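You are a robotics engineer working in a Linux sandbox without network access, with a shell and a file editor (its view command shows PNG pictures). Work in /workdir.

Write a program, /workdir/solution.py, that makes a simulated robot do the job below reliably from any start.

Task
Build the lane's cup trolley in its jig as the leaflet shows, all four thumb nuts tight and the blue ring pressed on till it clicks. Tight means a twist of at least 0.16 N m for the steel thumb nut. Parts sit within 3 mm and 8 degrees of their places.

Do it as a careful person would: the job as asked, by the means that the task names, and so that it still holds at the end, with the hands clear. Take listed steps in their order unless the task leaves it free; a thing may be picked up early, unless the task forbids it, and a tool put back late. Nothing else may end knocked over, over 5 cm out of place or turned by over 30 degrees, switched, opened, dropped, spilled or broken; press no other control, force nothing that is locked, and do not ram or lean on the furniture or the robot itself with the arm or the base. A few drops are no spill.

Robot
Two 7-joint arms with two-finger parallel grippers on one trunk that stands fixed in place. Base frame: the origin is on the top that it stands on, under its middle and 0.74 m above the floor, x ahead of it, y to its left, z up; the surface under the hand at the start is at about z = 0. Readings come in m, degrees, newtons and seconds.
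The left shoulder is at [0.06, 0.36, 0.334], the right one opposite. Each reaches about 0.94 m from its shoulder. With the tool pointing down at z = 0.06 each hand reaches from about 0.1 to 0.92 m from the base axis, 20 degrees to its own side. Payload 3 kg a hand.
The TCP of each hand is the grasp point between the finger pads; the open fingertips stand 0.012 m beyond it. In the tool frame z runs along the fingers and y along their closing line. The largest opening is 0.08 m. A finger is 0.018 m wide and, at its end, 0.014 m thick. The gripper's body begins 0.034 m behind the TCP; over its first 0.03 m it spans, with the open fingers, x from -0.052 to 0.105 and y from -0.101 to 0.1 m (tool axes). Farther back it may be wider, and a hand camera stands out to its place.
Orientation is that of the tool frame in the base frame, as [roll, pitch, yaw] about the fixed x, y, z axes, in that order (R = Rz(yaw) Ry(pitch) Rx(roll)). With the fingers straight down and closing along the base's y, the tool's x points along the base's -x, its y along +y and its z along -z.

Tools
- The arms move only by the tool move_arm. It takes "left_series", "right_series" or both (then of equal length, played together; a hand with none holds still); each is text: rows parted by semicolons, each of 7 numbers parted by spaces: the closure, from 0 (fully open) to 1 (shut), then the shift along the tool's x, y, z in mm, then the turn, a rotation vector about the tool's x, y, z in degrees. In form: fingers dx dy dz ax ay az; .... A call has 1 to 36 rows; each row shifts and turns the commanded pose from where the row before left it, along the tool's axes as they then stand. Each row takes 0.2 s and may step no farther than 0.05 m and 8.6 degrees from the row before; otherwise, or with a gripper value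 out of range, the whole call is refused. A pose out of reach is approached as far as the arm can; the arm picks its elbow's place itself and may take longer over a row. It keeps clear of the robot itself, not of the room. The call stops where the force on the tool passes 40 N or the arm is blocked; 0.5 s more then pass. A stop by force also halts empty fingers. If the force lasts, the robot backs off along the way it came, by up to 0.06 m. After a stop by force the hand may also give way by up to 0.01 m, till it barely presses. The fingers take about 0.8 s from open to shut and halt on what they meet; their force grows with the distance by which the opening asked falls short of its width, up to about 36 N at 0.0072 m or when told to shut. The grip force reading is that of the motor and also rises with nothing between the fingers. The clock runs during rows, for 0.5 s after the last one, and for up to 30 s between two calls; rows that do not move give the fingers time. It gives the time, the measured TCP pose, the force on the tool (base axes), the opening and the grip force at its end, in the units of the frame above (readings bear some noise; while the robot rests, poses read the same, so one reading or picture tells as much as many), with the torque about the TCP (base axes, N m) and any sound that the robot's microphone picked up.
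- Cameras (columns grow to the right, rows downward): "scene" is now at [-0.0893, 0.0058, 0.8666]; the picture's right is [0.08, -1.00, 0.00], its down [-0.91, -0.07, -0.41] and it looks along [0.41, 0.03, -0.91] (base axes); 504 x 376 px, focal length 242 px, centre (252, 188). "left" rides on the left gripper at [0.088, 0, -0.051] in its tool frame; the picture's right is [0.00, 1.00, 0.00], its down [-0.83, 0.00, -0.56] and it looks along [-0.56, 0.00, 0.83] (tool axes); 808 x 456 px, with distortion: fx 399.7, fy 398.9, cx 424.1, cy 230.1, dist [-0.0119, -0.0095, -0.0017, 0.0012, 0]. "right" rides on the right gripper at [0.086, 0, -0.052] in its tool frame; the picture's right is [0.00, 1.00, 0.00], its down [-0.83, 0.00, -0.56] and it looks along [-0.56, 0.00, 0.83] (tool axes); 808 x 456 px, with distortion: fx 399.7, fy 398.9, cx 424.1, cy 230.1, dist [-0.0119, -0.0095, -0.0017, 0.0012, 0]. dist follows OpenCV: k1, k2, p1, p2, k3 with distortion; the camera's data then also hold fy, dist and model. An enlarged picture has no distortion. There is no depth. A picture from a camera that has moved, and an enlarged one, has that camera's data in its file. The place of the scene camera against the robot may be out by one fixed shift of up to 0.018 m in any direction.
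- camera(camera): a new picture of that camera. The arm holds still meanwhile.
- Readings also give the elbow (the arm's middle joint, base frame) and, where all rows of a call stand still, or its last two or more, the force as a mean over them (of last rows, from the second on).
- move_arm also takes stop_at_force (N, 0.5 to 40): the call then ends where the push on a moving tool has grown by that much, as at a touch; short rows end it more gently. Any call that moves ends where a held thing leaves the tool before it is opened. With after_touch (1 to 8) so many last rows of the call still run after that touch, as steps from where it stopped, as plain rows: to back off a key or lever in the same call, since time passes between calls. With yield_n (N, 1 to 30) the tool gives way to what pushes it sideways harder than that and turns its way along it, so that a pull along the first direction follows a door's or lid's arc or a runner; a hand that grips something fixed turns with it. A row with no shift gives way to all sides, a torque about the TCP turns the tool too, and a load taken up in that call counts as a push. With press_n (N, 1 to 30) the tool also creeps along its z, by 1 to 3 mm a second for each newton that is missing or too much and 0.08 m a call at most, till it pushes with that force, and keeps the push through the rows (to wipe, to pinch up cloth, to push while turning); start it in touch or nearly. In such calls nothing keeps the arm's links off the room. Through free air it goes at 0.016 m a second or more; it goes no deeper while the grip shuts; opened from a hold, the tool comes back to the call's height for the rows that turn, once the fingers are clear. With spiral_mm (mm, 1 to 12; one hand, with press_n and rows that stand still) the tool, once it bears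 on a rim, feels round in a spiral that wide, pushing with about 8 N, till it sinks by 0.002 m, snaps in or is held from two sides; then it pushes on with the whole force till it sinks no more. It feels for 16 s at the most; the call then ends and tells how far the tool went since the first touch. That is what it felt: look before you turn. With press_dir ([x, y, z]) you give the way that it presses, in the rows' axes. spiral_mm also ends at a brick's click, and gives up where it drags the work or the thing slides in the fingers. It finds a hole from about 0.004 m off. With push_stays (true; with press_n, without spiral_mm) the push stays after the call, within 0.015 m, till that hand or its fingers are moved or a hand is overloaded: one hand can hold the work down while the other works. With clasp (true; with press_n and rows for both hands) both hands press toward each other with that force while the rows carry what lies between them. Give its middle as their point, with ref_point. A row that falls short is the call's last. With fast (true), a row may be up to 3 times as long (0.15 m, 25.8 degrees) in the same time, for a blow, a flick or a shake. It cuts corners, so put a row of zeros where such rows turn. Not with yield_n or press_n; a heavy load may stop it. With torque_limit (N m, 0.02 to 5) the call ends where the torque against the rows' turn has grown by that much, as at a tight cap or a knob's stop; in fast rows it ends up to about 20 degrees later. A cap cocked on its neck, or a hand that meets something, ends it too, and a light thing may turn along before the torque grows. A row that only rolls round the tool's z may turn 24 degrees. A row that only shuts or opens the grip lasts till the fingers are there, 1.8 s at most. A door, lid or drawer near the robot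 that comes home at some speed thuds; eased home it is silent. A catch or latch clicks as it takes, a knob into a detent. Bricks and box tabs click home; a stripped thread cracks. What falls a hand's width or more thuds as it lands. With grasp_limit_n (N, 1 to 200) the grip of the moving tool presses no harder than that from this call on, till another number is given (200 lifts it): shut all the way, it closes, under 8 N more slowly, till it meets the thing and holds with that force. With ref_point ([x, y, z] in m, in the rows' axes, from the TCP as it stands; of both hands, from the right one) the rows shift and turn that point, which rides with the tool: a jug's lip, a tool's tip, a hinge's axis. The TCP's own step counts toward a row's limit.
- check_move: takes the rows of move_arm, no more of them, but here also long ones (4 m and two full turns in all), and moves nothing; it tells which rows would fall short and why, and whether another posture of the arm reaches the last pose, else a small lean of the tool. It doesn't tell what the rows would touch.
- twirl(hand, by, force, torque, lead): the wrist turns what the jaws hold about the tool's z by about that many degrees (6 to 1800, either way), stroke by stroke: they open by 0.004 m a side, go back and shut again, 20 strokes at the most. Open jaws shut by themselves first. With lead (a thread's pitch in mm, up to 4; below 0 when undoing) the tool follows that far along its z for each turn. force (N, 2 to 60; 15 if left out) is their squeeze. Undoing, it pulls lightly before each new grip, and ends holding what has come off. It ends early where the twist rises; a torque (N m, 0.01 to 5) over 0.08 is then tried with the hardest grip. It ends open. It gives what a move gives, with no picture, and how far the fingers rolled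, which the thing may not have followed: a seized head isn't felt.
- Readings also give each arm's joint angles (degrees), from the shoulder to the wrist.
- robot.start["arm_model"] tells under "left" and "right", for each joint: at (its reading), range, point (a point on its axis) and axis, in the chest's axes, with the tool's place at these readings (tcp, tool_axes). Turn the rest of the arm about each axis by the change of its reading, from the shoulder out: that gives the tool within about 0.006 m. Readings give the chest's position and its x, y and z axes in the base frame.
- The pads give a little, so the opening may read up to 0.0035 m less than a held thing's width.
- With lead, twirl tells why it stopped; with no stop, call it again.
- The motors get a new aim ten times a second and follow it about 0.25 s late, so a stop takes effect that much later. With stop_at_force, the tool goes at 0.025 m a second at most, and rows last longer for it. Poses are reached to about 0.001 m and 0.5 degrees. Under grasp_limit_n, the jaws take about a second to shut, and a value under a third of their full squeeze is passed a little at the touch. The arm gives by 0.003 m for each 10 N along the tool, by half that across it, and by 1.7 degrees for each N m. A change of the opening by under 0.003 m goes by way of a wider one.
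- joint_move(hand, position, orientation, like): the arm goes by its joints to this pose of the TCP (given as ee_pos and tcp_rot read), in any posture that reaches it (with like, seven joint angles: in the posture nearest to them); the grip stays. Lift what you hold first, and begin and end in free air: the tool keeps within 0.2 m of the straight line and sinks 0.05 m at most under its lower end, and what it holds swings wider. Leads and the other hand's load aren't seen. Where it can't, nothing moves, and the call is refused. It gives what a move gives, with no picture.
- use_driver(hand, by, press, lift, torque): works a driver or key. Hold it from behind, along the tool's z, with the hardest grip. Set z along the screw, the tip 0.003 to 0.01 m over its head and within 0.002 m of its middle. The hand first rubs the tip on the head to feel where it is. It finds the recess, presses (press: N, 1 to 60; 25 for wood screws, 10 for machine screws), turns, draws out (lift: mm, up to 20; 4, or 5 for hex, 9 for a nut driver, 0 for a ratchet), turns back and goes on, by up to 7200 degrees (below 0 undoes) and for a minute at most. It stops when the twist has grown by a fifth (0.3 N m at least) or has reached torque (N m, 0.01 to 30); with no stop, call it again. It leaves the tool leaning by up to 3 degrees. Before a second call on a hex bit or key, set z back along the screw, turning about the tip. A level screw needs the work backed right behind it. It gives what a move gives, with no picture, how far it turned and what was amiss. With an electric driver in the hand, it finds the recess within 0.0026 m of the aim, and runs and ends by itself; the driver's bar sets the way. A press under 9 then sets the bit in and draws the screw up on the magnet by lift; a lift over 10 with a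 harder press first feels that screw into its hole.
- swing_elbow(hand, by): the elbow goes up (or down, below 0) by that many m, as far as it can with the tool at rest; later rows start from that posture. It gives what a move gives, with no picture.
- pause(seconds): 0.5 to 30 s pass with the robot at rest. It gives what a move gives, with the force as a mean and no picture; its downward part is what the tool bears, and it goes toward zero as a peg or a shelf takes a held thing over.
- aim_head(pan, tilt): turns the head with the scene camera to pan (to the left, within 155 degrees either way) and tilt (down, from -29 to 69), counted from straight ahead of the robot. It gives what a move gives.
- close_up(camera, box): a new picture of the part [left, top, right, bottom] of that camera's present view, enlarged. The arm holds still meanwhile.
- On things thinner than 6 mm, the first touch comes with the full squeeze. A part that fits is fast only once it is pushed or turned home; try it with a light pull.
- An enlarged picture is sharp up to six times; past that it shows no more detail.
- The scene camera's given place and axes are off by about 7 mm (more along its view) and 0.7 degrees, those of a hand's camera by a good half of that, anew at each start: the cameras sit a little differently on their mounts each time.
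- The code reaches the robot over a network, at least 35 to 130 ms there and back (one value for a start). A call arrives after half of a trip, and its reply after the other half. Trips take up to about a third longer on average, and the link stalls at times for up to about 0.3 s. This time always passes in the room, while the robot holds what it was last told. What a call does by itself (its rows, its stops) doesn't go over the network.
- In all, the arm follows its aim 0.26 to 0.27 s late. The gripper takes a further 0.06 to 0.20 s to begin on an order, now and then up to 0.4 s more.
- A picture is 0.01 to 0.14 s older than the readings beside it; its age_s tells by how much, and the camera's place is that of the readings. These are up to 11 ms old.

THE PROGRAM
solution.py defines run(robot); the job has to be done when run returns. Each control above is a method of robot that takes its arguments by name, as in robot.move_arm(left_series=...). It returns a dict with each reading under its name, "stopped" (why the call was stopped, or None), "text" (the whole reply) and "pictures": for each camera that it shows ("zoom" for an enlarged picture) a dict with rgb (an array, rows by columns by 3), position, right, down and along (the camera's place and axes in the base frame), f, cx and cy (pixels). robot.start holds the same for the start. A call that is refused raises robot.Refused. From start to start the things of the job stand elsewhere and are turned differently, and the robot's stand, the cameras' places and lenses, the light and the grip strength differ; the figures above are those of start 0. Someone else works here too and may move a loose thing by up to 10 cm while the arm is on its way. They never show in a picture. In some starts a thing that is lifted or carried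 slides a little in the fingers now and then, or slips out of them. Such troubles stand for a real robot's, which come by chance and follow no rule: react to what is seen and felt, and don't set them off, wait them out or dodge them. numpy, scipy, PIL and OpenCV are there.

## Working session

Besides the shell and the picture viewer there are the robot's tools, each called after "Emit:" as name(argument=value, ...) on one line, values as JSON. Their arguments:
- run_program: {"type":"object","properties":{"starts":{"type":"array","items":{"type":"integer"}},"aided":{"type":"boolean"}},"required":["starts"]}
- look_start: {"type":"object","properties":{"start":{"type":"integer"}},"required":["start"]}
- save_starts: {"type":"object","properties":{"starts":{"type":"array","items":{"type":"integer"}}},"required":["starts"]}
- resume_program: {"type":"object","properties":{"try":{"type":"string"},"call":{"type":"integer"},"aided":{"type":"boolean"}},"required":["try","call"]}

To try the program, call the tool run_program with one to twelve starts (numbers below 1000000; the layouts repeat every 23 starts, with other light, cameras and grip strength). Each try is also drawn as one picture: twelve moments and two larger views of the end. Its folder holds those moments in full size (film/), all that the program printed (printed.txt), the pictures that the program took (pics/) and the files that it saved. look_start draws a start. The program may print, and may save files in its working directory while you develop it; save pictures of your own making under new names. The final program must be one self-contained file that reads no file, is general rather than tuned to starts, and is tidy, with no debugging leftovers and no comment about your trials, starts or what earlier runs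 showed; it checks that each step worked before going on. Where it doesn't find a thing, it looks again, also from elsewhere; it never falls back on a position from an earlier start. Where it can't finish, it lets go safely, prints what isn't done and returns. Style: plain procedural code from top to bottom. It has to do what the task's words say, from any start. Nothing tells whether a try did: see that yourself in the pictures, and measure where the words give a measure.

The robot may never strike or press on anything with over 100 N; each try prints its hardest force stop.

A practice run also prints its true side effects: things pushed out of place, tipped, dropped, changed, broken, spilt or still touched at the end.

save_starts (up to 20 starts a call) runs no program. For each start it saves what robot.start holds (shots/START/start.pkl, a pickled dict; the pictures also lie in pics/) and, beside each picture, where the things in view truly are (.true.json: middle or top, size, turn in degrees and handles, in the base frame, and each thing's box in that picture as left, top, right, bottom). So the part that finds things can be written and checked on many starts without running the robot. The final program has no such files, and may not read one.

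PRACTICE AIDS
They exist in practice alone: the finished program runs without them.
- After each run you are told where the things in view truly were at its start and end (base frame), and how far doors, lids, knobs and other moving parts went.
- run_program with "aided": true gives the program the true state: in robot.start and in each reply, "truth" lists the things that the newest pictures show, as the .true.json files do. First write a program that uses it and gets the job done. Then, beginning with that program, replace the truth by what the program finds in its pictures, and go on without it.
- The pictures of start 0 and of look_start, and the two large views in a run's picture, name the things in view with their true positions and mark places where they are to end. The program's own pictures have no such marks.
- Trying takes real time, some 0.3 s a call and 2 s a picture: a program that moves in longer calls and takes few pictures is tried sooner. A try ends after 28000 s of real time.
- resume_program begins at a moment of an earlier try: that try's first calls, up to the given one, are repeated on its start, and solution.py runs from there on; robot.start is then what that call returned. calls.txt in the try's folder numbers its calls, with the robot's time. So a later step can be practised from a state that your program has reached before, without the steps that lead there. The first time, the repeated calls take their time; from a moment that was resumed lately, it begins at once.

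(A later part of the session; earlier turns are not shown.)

```bash
cd /workdir; cat src/10_head* src/20_kin* src/30_move*
```

```text
"""Builds the cup trolley in its jig, in the order of the leaflet.

Lengths are in metres and angles in degrees. The jig's frame has x along the
chassis and y from the tag's socket toward the leaflet. A hand's yaw is the
compass direction in which its camera looks when the fingers point down.
"""
import cv2
import numpy as np
from scipy import ndimage
from scipy.optimize import least_squares
from scipy.spatial.transform import Rotation

# The arms.
SIDE = {"right": 1, "left": -1}
OTHER = {"right": "left", "left": "right"}
UPPER_ARM, FOREARM, KNEE, WRIST, FLANGE = 0.316, 0.384, 0.0825, 0.088, 0.207
PARK = np.array([38.0, -58.0, 0.0, 116.0, 0.0, 122.0, 0.0])
OPENING, FINGERTIP = 0.08, 0.012
HOVER = 0.125

# How far the hand can lean at the bench, toward its camera (below 0) and away from it,
# and the tilt from which a part that is let go still rocks upright.
LEANS, RIGHTS_ITSELF = (0, 12, -12, 24, -21, -30, 45, 52), 28

# Balls that cover a right arm: link, x, y, z, radius.
BALLS = np.array([
    [0, 0, 0, -0.285, 0.104], [0, 0, 0, -0.225, 0.104], [0, 0, 0, -0.12, 0.066],
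    [0, 0, 0.07, 0, 0.062], [0, 0, -0.07, 0, 0.062], [0, 0, 0, 0, 0.062],
    [1, 0, 0, 0.11, 0.068], [1, 0, 0, 0.19, 0.06], [1, 0.01, 0, 0.27, 0.062],
    [1, KNEE, 0.055, UPPER_ARM, 0.058], [1, KNEE, -0.055, UPPER_ARM, 0.058],
    [2, 0, 0, -0.32, 0.066], [2, 0, 0, -0.24, 0.06], [2, 0, 0.04, -0.18, 0.052],
    [2, 0, 0.085, -0.09, 0.036], [2, 0, 0.08, 0, 0.05], [2, 0, 0.01, 0, 0.052],
    [3, 0, 0, -0.035, 0.05], [3, 0, 0, 0.03, 0.05], [3, 0, 0, 0.09, 0.048],
    [4, 0, 0.072, -0.067, 0.034], [4, 0, 0.036, -0.067, 0.034], [4, 0, 0, -0.067, 0.034],
    [4, 0, -0.036, -0.067, 0.034], [4, 0, -0.072, -0.067, 0.034],
    [4, 0.014, 0.089, -0.046, 0.016], [4, 0.014, -0.089, -0.046, 0.016],
    [4, -0.014, 0.089, -0.046, 0.016], [4, -0.014, -0.089, -0.046, 0.016],
    [4, -0.034, 0, -0.066, 0.019], [4, 0.045, 0, -0.08, 0.024], [4, 0.082, 0, -0.06, 0.024],
    [4, 0, 0, -0.002, 0.014]])
MAST = np.array([[0, 0, 0.015, 0.052], [0, 0, 0.055, 0.04]]
                + [[x, y, 0.095, 0.014] for x in np.linspace(-0.07, 0.063, 8) for y in (-0.011, 0.011)]
                + [[-0.16 * s, 0, 0.09 + 0.74 * s, 0.024] for s in np.linspace(0, 1, 25)]
                + [[-0.13, 0, 0.86, 0.08]])

# The leaflet's stand and the wall behind it, from the foot of the leaflet.
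LEAFLET_HEIGHT, LEAFLET_LEAN, LEAFLET_LENGTH, WALL_BEHIND = 0.265, 27.0, 0.42, 0.22

# The parts: width where they are gripped, radius and height, and the TCP's height over their foot.
PARTS = {
    "clamp": dict(width=0.016, radius=0.0095, height=0.016, grip=0.02),
    "tag": dict(width=0.014, radius=0.007, height=0.02, grip=0.02),
    "bush": dict(width=0.012, radius=0.0095, height=0.026, grip=0.022),
    "wheel": dict(width=0.032, radius=0.016, height=0.014, grip=0.015),
    "deck": dict(width=0.052, radius=0.026, height=0.015, grip=0.0185),
    "nut": dict(width=0.022, radius=0.0115, height=0.014, grip=0.0145),
    "ring": dict(width=0.06, radius=0.031, height=0.022, grip=0.019),
}
EITHER_WAY_UP = ("clamp", "tag", "wheel")

# The round parts: their cylinders from the foot up (radius, from, to), the bore's radius at the foot and
# at the top, and the tilts at which they can come to rest.
SHAPES = {
    "tag": ([(0.007, 0, 0.02)], (0, 0), (0, 90)),
    "bush": ([(0.0095, 0, 0.005), (0.006, 0.005, 0.026)], (0.0035, 0.0035), (0, 99.5, 180)),
    "wheel": ([(0.016, 0, 0.014)], (0.0105, 0.0105), (0, 90)),
    "nut": ([(0.007, 0, 0.004), (0.011, 0.004, 0.014)], (0.004, 0.0033), (0, 47, 90, 145, 180)),
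    "ring": ([(0.0305, 0, 0.022)], (0.025, 0.028), (0, 90)),
}

# The bench's colour, and each coloured part's range of hues and least saturation.
BENCH = np.array([0.45, 0.62, 0.61])
COLOURS = {"tag": (-15, 10, 0.33), "wheel": (11, 32, 0.33), "bush": (33, 95, 0.22), "clamp": (105, 150, 0.33),
           "ring": (211, 245, 0.3)}
CLAMP_LENGTH, DECK_DISC, DECK_HOLE, SOCKET = 0.052, 0.021, 0.0036, 0.0105
PLATE, CHASSIS = np.array([0.0994, 0.0595]), np.array([0.0746, 0.0396])
PLATE_TOP, CHASSIS_TOP, SOCKET_TOP, PIN_TOP = 0.008, 0.016, 0.022, 0.028
DECK_TOP, BOSS_TOP, STUD_TOP, DECK_THICKNESS = 0.047, 0.057, 0.059, 0.005
CLAMP_PLACE, TAG_PLACE, PINS = (0, 0.01), (0, -0.025), [(-0.016, 0.01), (0.016, 0.01)]
STUDS = [(-0.0563, 0.0294), (0.0563, 0.0294), (-0.0563, -0.0294), (0.0563, -0.0294)]

# The leaflet's steps: part, its place in the jig, and its foot's height at the first touch and when let down.
STEPS = ([("clamp", CLAMP_PLACE, PIN_TOP, CHASSIS_TOP), ("tag", TAG_PLACE, SOCKET_TOP, CHASSIS_TOP)]
         + [("bush", stud, STUD_TOP, CHASSIS_TOP) for stud in STUDS]
         + [("wheel", stud, 0.042, 0.022) for stud in STUDS]
         + [("deck", (0, 0), STUD_TOP, 0.0425)]
         + [("nut", stud, STUD_TOP, 0.0528) for stud in STUDS]
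         + [("ring", (0, 0), BOSS_TOP, DECK_TOP)])

# The nuts: the yaw, from the way that the arm points, at which a stroke begins; its length; the torque to reach.
WOUND_BACK, STROKE, NUT_PITCH, PROOF_TORQUE = {"left": 85, "right": 177}, 264, 0.001, 0.2


class Dropped(Exception):
    """A part is no longer in the fingers or in its place; the argument is the hand that had it."""


# ---------------------------------------------------------------- geometry

def turn(axis, angle):
    """Rotation matrices about the x (0), y (1) or z (2) axis."""
    angle = np.radians(angle)
    i, j = (axis + 1) % 3, (axis + 2) % 3
    matrix = np.zeros(np.shape(angle) + (3, 3))
    matrix[..., axis, axis] = 1
    matrix[..., i, i] = matrix[..., j, j] = np.cos(angle)
    matrix[..., j, i] = np.sin(angle)
    matrix[..., i, j] = -np.sin(angle)
    return matrix


def pointing_down(yaw):
    return turn(2, yaw) @ np.diag([-1.0, 1.0, -1.0])


def yaw_of(axes):
    return np.degrees(np.arctan2(-axes[1, 0], -axes[0, 0]))


def wrap(angle, period=360.0):
    return (angle + period / 2) % period - period / 2


def norm(vectors):
    return np.linalg.norm(vectors, axis=-1)


def unit(vectors):
    return vectors / np.maximum(norm(vectors), 1e-12)[..., None]


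def at_height(point, z):
    return np.array([point[0], point[1], z])


def from_frame(frame, points):
    """Points given in a frame (x, y, yaw) on the bench, in base axes."""
    return np.asarray(points, float) @ turn(2, frame[2]).T + [frame[0], frame[1], 0]


def to_frame(frame, points):
    return (np.asarray(points, float) - [frame[0], frame[1], 0]) @ turn(2, frame[2])


# ---------------------------------------------------------------- postures

def links(job, hand, joints):
    """Origins and axes of the shoulder, upper arm, wrist, flange and tool."""
    side = SIDE[hand]
    column = turn(2, side * joints[..., 0])
    upper = column @ turn(1, joints[..., 1]) @ turn(2, side * joints[..., 2])
    fore = upper @ turn(1, joints[..., 3])
    rolled = fore @ turn(2, side * joints[..., 4])
    bent = rolled @ turn(1, joints[..., 5])
    tool = bent @ turn(2, side * joints[..., 6])
    shoulder = job["shoulder"][hand] + 0 * upper[..., 0]
    wrist = shoulder + upper @ [KNEE, 0, UPPER_ARM] + fore @ [-KNEE, 0, FOREARM]
    flange = wrist - WRIST * bent[..., 0]
    tcp = flange + FLANGE * tool[..., 2]
    return np.stack([shoulder, shoulder, wrist, flange, tcp], -2), np.stack([column, upper, rolled, bent, tool], -3)


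def ball_centres(job, hand, joints):
    origins, axes = links(job, hand, joints)
    link = BALLS[:, 0].astype(int)
    offsets = BALLS[:, 1:4] * [1, SIDE[hand], 1]
    return origins[..., link, :] + np.einsum("...kij,kj->...ki", axes[..., link, :, :], offsets)


def postures(job, hand, position, axes):
    """Joint angles for tool poses, by wrist branch, shoulder lean and last joint; nan where there are none."""
    side = SIDE[hand]
    last = np.arange(job["limits"][6, 0] + 8, job["limits"][6, 1] - 6, 6.0)
    bent = axes[..., None, :, :] @ turn(2, -side * last)
    reach = np.asarray(position)[..., None, :] - FLANGE * bent[..., 2] + WRIST * bent[..., 0] - job["shoulder"][hand]
    a, b = np.hypot(UPPER_ARM, KNEE), np.hypot(FOREARM, KNEE)
    found = []
    with np.errstate(invalid="ignore"):
        elbow = np.degrees(np.arccos((norm(reach) ** 2 - a * a - b * b) / (2 * a * b))
                           + np.arctan2(KNEE, UPPER_ARM) + np.arctan2(KNEE, FOREARM))
        in_fore = np.array([KNEE, 0, UPPER_ARM]) @ turn(1, elbow) + [-KNEE, 0, FOREARM]
        in_bent = np.einsum("...i,...ij->...j", reach, bent)
        for branch in (1, -1):
            bend = np.degrees(branch * np.arccos(in_fore[..., 2] / np.hypot(in_bent[..., 0], in_bent[..., 2]))
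                              - np.arctan2(in_bent[..., 0], in_bent[..., 2]))
            rolled = bent @ turn(1, -bend)
            in_rolled = np.einsum("...i,...ij->...j", reach, rolled) * np.sign(in_fore[..., :1])
            roll = -np.degrees(np.arctan2(in_rolled[..., 1], in_rolled[..., 0]))
            upper = rolled @ turn(2, -roll) @ turn(1, -elbow)
            for lean in (1, -1):
                found.append(np.stack([
                    side * np.degrees(np.arctan2(lean * upper[..., 1, 2], lean * upper[..., 0, 2])),
                    lean * np.degrees(np.arccos(np.clip(upper[..., 2, 2], -1, 1))),
                    side * np.degrees(np.arctan2(lean * upper[..., 2, 1], -lean * upper[..., 2, 0])),
                    elbow, side * roll, wrap(bend - 80) + 80, last + 0 * elbow], -1))
    return np.stack(found, 1).reshape(len(axes), 2, 2, len(last), 7)


def slack(job, joints):
    """How far each joint is from the end of its range."""
    return np.nan_to_num(np.minimum(joints - job["limits"][:, 0], job["limits"][:, 1] - joints), nan=-1)


def swivel(job, hand, joints):
    """How far the elbow leans out of the upright plane through shoulder and wrist."""
    origins, axes = links(job, hand, joints)
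    line = unit(origins[..., 2, :] - origins[..., 0, :])
    across = unit(np.cross(line, [0, 0, 1]))
    elbow = axes[..., 1, :, :] @ [KNEE, 0, UPPER_ARM]
    return np.abs(np.degrees(np.arctan2((elbow * across).sum(-1), (elbow * np.cross(across, line)).sum(-1))))


def room_gap(job, hand, joints):
    """Least distance of the arm from the leaflet, the wall and the bench."""
    centres = ball_centres(job, hand, joints)[..., 6:, :]
    along, back, up = np.moveaxis(to_frame(job["leaflet"], centres), -1, 0)
    lean = np.radians(LEAFLET_LEAN)
    outside = np.stack([up * np.sin(lean) - back * np.cos(lean), up - LEAFLET_HEIGHT, np.abs(along) - LEAFLET_LENGTH / 2])
    leaflet = np.maximum(outside.max(0), 0.8 * np.sqrt((np.maximum(outside, 0) ** 2).sum(0)))
    bench = np.where(BALLS[6:, 0] < 3, up - 0.08, 1)
    return (np.minimum(np.minimum(leaflet, WALL_BEHIND - back), bench) - BALLS[6:, 4]).min(-1)


def robot_gap(job, hand, joints):
    """Least distance of the arm from its own shoulder, the mast and the parked other arm."""
    centres = ball_centres(job, hand, joints)
    other = ball_centres(job, OTHER[hand], PARK)
    fixed = np.vstack([MAST, np.c_[other, BALLS[:, 4]]])
    moving = centres[..., 6:, :]
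    squared = (moving ** 2).sum(-1)[..., None] - 2 * moving @ fixed[:, :3].T + (fixed[:, :3] ** 2).sum(-1)
    outer = np.sqrt(np.maximum(squared, 0)) - BALLS[6:, 4, None] - fixed[:, 3]
    own = norm(centres[..., 15:, None, :] - centres[..., None, :8, :]) - BALLS[15:, 4, None] - BALLS[:8, 4]
    folded = norm(centres[..., 20:, None, :] - centres[..., None, 11:15, :]) - BALLS[20:, 4, None] - BALLS[11:15, 4]
    return np.minimum(np.minimum(outer.min((-1, -2)), own.min((-1, -2))), folded.min((-1, -2)) + 0.02)


def posture_cost(job, hand, joints):
    """Low for an upright elbow with room to spare; infinite for a posture that can't be had."""
    cost = np.full(joints.shape[:-1], np.inf)
    spare = slack(job, joints)
    valid = (spare.min(-1) > 2.5) & (np.abs(joints[..., 4]) < 100)
    valid[valid] = swivel(job, hand, joints[valid]) < 70
    joints, spare = joints[valid], spare[valid]
    room, robot = room_gap(job, hand, joints), robot_gap(job, hand, joints)
    cost[valid] = np.where(
        (room > 0.006) & (robot > 0.001),
        swivel(job, hand, joints) * 0.6 + (np.maximum(0, 14 - spare) ** 2).sum(-1) * 0.15
        + np.maximum(0, 0.04 - room) * 1500 + np.maximum(0, 0.04 - robot) * 1500
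        + np.maximum(0, 40 - joints[:, 3]) + np.maximum(0, np.abs(joints[:, 4]) - 45) * 0.2
        + np.maximum(0, np.abs(joints[:, 2]) - 90) * 0.2,
        np.inf)
    return cost


def drawn_back(position, axes, height=HOVER):
    """Where the TCP comes to a height when it leaves midway between straight up and straight back."""
    way = [0, 0, 1] - axes[..., 2]
    return position + way * np.maximum(0, height - position[..., 2:]) / way[..., 2:]


def ranked_postures(job, hand, targets, axes, penalty):
    """The best posture for each tool pose from which the tool can go straight down to it.

    Gives (cost, hand, index of the pose, joint angles before going down), best first.
    """
    allowed = np.flatnonzero(np.isfinite(penalty))
    targets, axes = targets[allowed], axes[allowed]
    if not len(allowed):
        return []
    starts = drawn_back(targets, axes)
    high = postures(job, hand, starts, axes)
    cost = posture_cost(job, hand, high)
    for stage in ((starts + targets) / 2, targets):
        low = postures(job, hand, stage, axes)
        crossed = np.abs(low[:, :, ::-1] - high).sum(-1) < np.abs(low - high).sum(-1)
        low = np.where(crossed[..., None], low[:, :, ::-1], low)
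        low[~np.isfinite(cost)] = np.nan
        cost = np.maximum(cost, posture_cost(job, hand, low))
    cost = cost + 0.04 * np.nan_to_num(np.abs(high - joint_angles(job, hand)).sum(-1))
    cost, high = cost.reshape(len(allowed), -1), high.reshape(len(allowed), -1, 7)
    options = [(cost[i, k] + penalty[allowed[i]], hand, allowed[i], high[i, k]) for i, k in enumerate(cost.argmin(1))]
    return sorted((option for option in options if np.isfinite(option[0])), key=lambda option: option[0])


def clearances(job, hand, joints):
    """The arm's distances from the room and from the robot, and the hand's height over the bench."""
    lowest = (ball_centres(job, hand, joints)[:, 17:, 2] - BALLS[17:, 4]).min(1)
    return np.array([room_gap(job, hand, joints).min(), robot_gap(job, hand, joints).min(), lowest.min()])


def way_is_clear(job, hand, start, end, least):
    """Whether the straight way in joint space keeps the least clearances and near the tool's straight line."""
    way = np.linspace(start, end, 30)
    tcp = links(job, hand, way)[0][:, 4]
    line = unit(tcp[-1] - tcp[0])
    stray = norm(np.cross(tcp - tcp[0], line)) if line.any() else norm(tcp - tcp[0])
    return (tcp[:, 2].min() > min(tcp[0, 2], tcp[-1, 2]) - 0.035 and stray.max() < 0.17
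            and (clearances(job, hand, way) > least).all())


def route(job, hand, start, end):
    """Postures to pass through on the way to `end`, or None."""
    least = np.minimum([0.025, 0.012, 0.1], clearances(job, hand, np.array([start, end])) - 0.004)
    if way_is_clear(job, hand, start, end, least):
        return [end]
    rng = np.random.default_rng(0)
    for attempt in range(600):
        spread = 8 + attempt / 12
        shares = np.sort(rng.uniform(0.1, 0.9, 1 + attempt // 200))
        stops = [start + share * (end - start) + rng.normal(0, spread, 7) for share in shares]
        legs = [start] + stops + [end]
        if all(slack(job, stop).min() > 8 for stop in stops) and all(
                way_is_clear(job, hand, a, b, least) for a, b in zip(legs, legs[1:])):
            return legs[1:]
    return None


def joint_angles(job, hand):
    return np.array(job["now"][hand + "_joint angles"], float)


# ---------------------------------------------------------------- moving

def tool_pose(job, hand):
    now = job["now"]
    return np.array(now[hand + "_ee_pos"]), Rotation.from_euler("xyz", now[hand + "_tcp_rot"], degrees=True).as_matrix()


def note(job, hand, reply):
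    """Keeps the readings and the pose from which the hand's next rows will count, and watches a held part."""
    job["now"] = reply
    if reply["stopped"] or "commanded pose is now the measured one" in reply["text"]:
        job["aim"][hand] = tool_pose(job, hand)
    held = job["held"]
    if held and reply[held["hand"] + "_grip_width"] < held["width"] - 0.006:
        raise Dropped(held["hand"])
    return reply


def series(job, hand, position, axes, step):
    """Rows that take the commanded pose straight to another."""
    start, present = job["aim"][hand]
    rotation = Rotation.from_matrix(present.T @ axes).as_rotvec(degrees=True)
    count = int(max(1, np.ceil(norm(position - start) / step), np.ceil(norm(rotation) / 7)))
    rows = []
    for _ in range(count):
        shift = present.T @ (position - start) / count * 1000
        rows.append(" ".join(f"{value:.3f}" for value in (job["closure"][hand], *shift, *rotation / count)))
        present = present @ Rotation.from_rotvec(rotation / count, degrees=True).as_matrix()
    return ";".join(rows)


def slide(robot, job, hand, position, axes=None, step=0.02, **options):
    """A short straight move of the tool."""
    axes = job["aim"][hand][1] if axes is None else axes
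    rows = series(job, hand, position, axes, step)
    job["aim"][hand] = position, axes
    return note(job, hand, robot.move_arm(**{hand + "_series": rows}, **options))


def line_up(robot, job, hand, position, axes):
    """A straight move, after which the aim is corrected by what the arm missed."""
    slide(robot, job, hand, position, axes)
    for _ in range(2):
        reached, turned = tool_pose(job, hand)
        if norm((position - reached)[:2]) < 0.0005 and abs(wrap(yaw_of(axes) - yaw_of(turned))) < 0.3:
            break
        aim, aim_axes = job["aim"][hand]
        slide(robot, job, hand, aim + at_height(position - reached, 0), turn(2, yaw_of(axes) - yaw_of(turned)) @ aim_axes)


def stay(robot, job, hand, count=1, **options):
    rows = ";".join([f"{job['closure'][hand]:.3f} 0 0 0 0 0 0"] * count)
    return note(job, hand, robot.move_arm(**{hand + "_series": rows}, **options))


def set_fingers(robot, job, hand, width, **options):
    job["closure"][hand] = float(np.clip(1 - width / OPENING, 0, 1))
    return stay(robot, job, hand, **options)[hand + "_grip_width"]


def back_out(robot, job, hand):
    """Draws the tool back to the height at which it travels; tells whether it got there."""
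    position, axes = job["aim"][hand]
    return position[2] > HOVER - 0.002 or not slide(robot, job, hand, drawn_back(position, axes))["stopped"]


def swing(robot, job, hand, joints, splits=2):
    """One leg by the joints, taken in halves if the robot won't take it whole; tells whether it got there."""
    origins, axes = links(job, hand, joints)
    orientation = Rotation.from_matrix(axes[4]).as_euler("xyz", degrees=True)
    try:
        reply = robot.joint_move(hand=hand, position=origins[4].tolist(), orientation=orientation.tolist(),
                                 like=joints.tolist())
    except robot.Refused:
        return (splits > 0 and swing(robot, job, hand, (joint_angles(job, hand) + joints) / 2, splits - 1)
                and swing(robot, job, hand, joints, splits - 1))
    job["aim"][hand] = origins[4], axes[4]
    return not note(job, hand, reply)["stopped"]


def travel(robot, job, hand, joints):
    """Takes the arm through free air to a posture; tells whether it got there."""
    stops = route(job, hand, joint_angles(job, hand), joints)
    return stops is not None and all(swing(robot, job, hand, stop) for stop in stops)


def park(robot, job, hand):
    """Folds the arm up out of the other's way and out of the scene camera's view."""
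    if norm(tool_pose(job, hand)[0] - links(job, hand, PARK)[0][4]) < 0.03:
        return
    back_out(robot, job, hand)
    for _ in range(3):
        if travel(robot, job, hand, PARK):
            return
        slide(robot, job, hand, job["aim"][hand][0] + [0, 0, 0.05])
    raise RuntimeError(f"the {hand} arm can't be folded away")


def reach(robot, job, hands, targets, axes, penalty, limit=np.inf):
    """Brings one of some hands, each with its handicap, over the handiest tool pose; gives the hand and the pose's index."""
    targets, failed = np.broadcast_to(targets, (len(axes), 3)), []
    options = [(cost + hands[hand], hand, index, joints)
               for hand in hands for cost, _, index, joints in ranked_postures(job, hand, targets, axes, penalty)]
    for cost, hand, index, joints in sorted(options, key=lambda option: option[0]):
        if cost > limit or len(failed) > 10:
            break
        if any(hand == tried and np.trace(axes[index].T @ near) > 2.85 for tried, near in failed):
            continue
        park(robot, job, OTHER[hand])
        back_out(robot, job, hand)
        if travel(robot, job, hand, joints):
            rows = series(job, hand, targets[index], axes[index], 0.02)
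            if targets[index, 2] > HOVER or "every row is in reach" in robot.check_move(**{hand + "_series": rows})["text"]:
                return hand, index
        failed.append((hand, axes[index]))
    return None, None


# ---------------------------------------------------------------- room for the fingers

def grid(xs, ys):
    return np.stack(np.meshgrid(xs, ys, [0.0], indexing="ij"), -1).reshape(-1, 3)


def posts_of(kind, foot, axes):
    """A part as upright posts: x, y, top, radius."""
    part = PARTS[kind]
    if kind == "deck":
        sheet = grid(np.linspace(-0.067, 0.067, 12), np.linspace(-0.032, 0.032, 6)) + [0, 0, DECK_THICKNESS]
        return np.c_[foot + np.vstack([[0, 0, part["height"]], sheet]) @ axes.T, [part["radius"]] + [0.009] * len(sheet)]
    middles = foot + (grid(np.linspace(-0.018, 0.018, 4) if kind == "clamp" else [0], [0]) + middle_of(kind)) @ axes.T
    radius = part["radius"] if axes[2, 2] > 0.9 else np.hypot(part["radius"], part["height"] / 2)
    top = placed(kind, foot, axes)[:, 2].max()
    return np.array([(x, y, top, radius) for x, y, _ in middles])


def built_parts(job):
    """The kind, foot and axes of each part that is in the jig."""
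    return [(kind, from_frame(job["jig"], (*place, DECK_TOP if kind == "nut" else seat)), turn(2, job["jig"][2]))
            for kind, place, _, seat in job["built"]]


def obstacles(job):
    """Posts for the jig, what is built in it and the loose things."""
    plate = grid(np.linspace(-0.093, 0.093, 16), np.linspace(-0.0525, 0.0525, 9))
    fixed = np.array([(x, y, 0.014, 0.009) for x, y, _ in plate] + [(*stud, STUD_TOP, 0.004) for stud in STUDS]
                     + [(*pin, PIN_TOP, 0.003) for pin in PINS] + [(*TAG_PLACE, SOCKET_TOP, SOCKET)])
    posts = [np.c_[from_frame(job["jig"], fixed[:, :3]), fixed[:, 3]]]
    posts += [posts_of(*part) for part in built_parts(job)]
    posts += [posts_of(thing["kind"], thing["foot"], thing["axes"]) for thing in job["things"]]
    return np.vstack(posts)


def hand_gap(posts, targets, axes, width):
    """Least distance of the gripper from the posts on its way down to each tool pose."""
    targets = np.broadcast_to(targets, (len(axes), 3))
    posts = np.vstack([posts * [1, 1, share, 1] for share in (1, 0.5)])
    x, y, z = np.einsum("npi,nij->jnp", posts[:, :3] - targets[:, None], axes)
    half, gaps = np.reshape(width, (-1, 1)) / 2, []
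    for x_from, x_to, y_from, y_to, front in [(-0.0095, 0.0095, half, half + 0.015, FINGERTIP),
                                              (-0.011, 0.011, half, half + 0.027, -0.01),
                                              (-0.034, 0.034, 0, 0.102, -0.034),
                                              (-0.053, 0, 0, 0.06, -0.047),
                                              (0, 0.075, 0, 0.05, -0.034),
                                              (0, 0.106, 0, 0.05, -0.045)]:
        beside = np.hypot(np.maximum(0, np.maximum(x_from - x, x - x_to)),
                          np.maximum(0, np.maximum(y_from - np.abs(y), np.abs(y) - y_to))) - posts[:, 3]
        gaps.append(np.maximum(beside, 2 * (z - front - posts[:, 3] * np.abs(axes[:, 2, :1]))).min(1))
    return np.min(gaps, 0)


def lowest_tcp(axes):
    """How high over a flat surface the TCP must stay with the hand leaning like this."""
    corners = np.array([[0.009, 0, FINGERTIP], [-0.009, 0, FINGERTIP], [-0.053, 0, -0.047], [0.106, 0, -0.045]])
    return 0.0015 - (axes[..., 2, :] @ corners.T).min(-1)


def crowding(posts, targets, axes, width):
    """A cost for each tool pose that grows as the gripper comes near other things."""
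    gap = hand_gap(posts, targets, axes, width)
    return np.where(gap > -0.004, 1e5 * np.maximum(0, 0.012 - gap) ** 2 + 3e4 * np.maximum(0, 0.002 - gap), np.inf)
```

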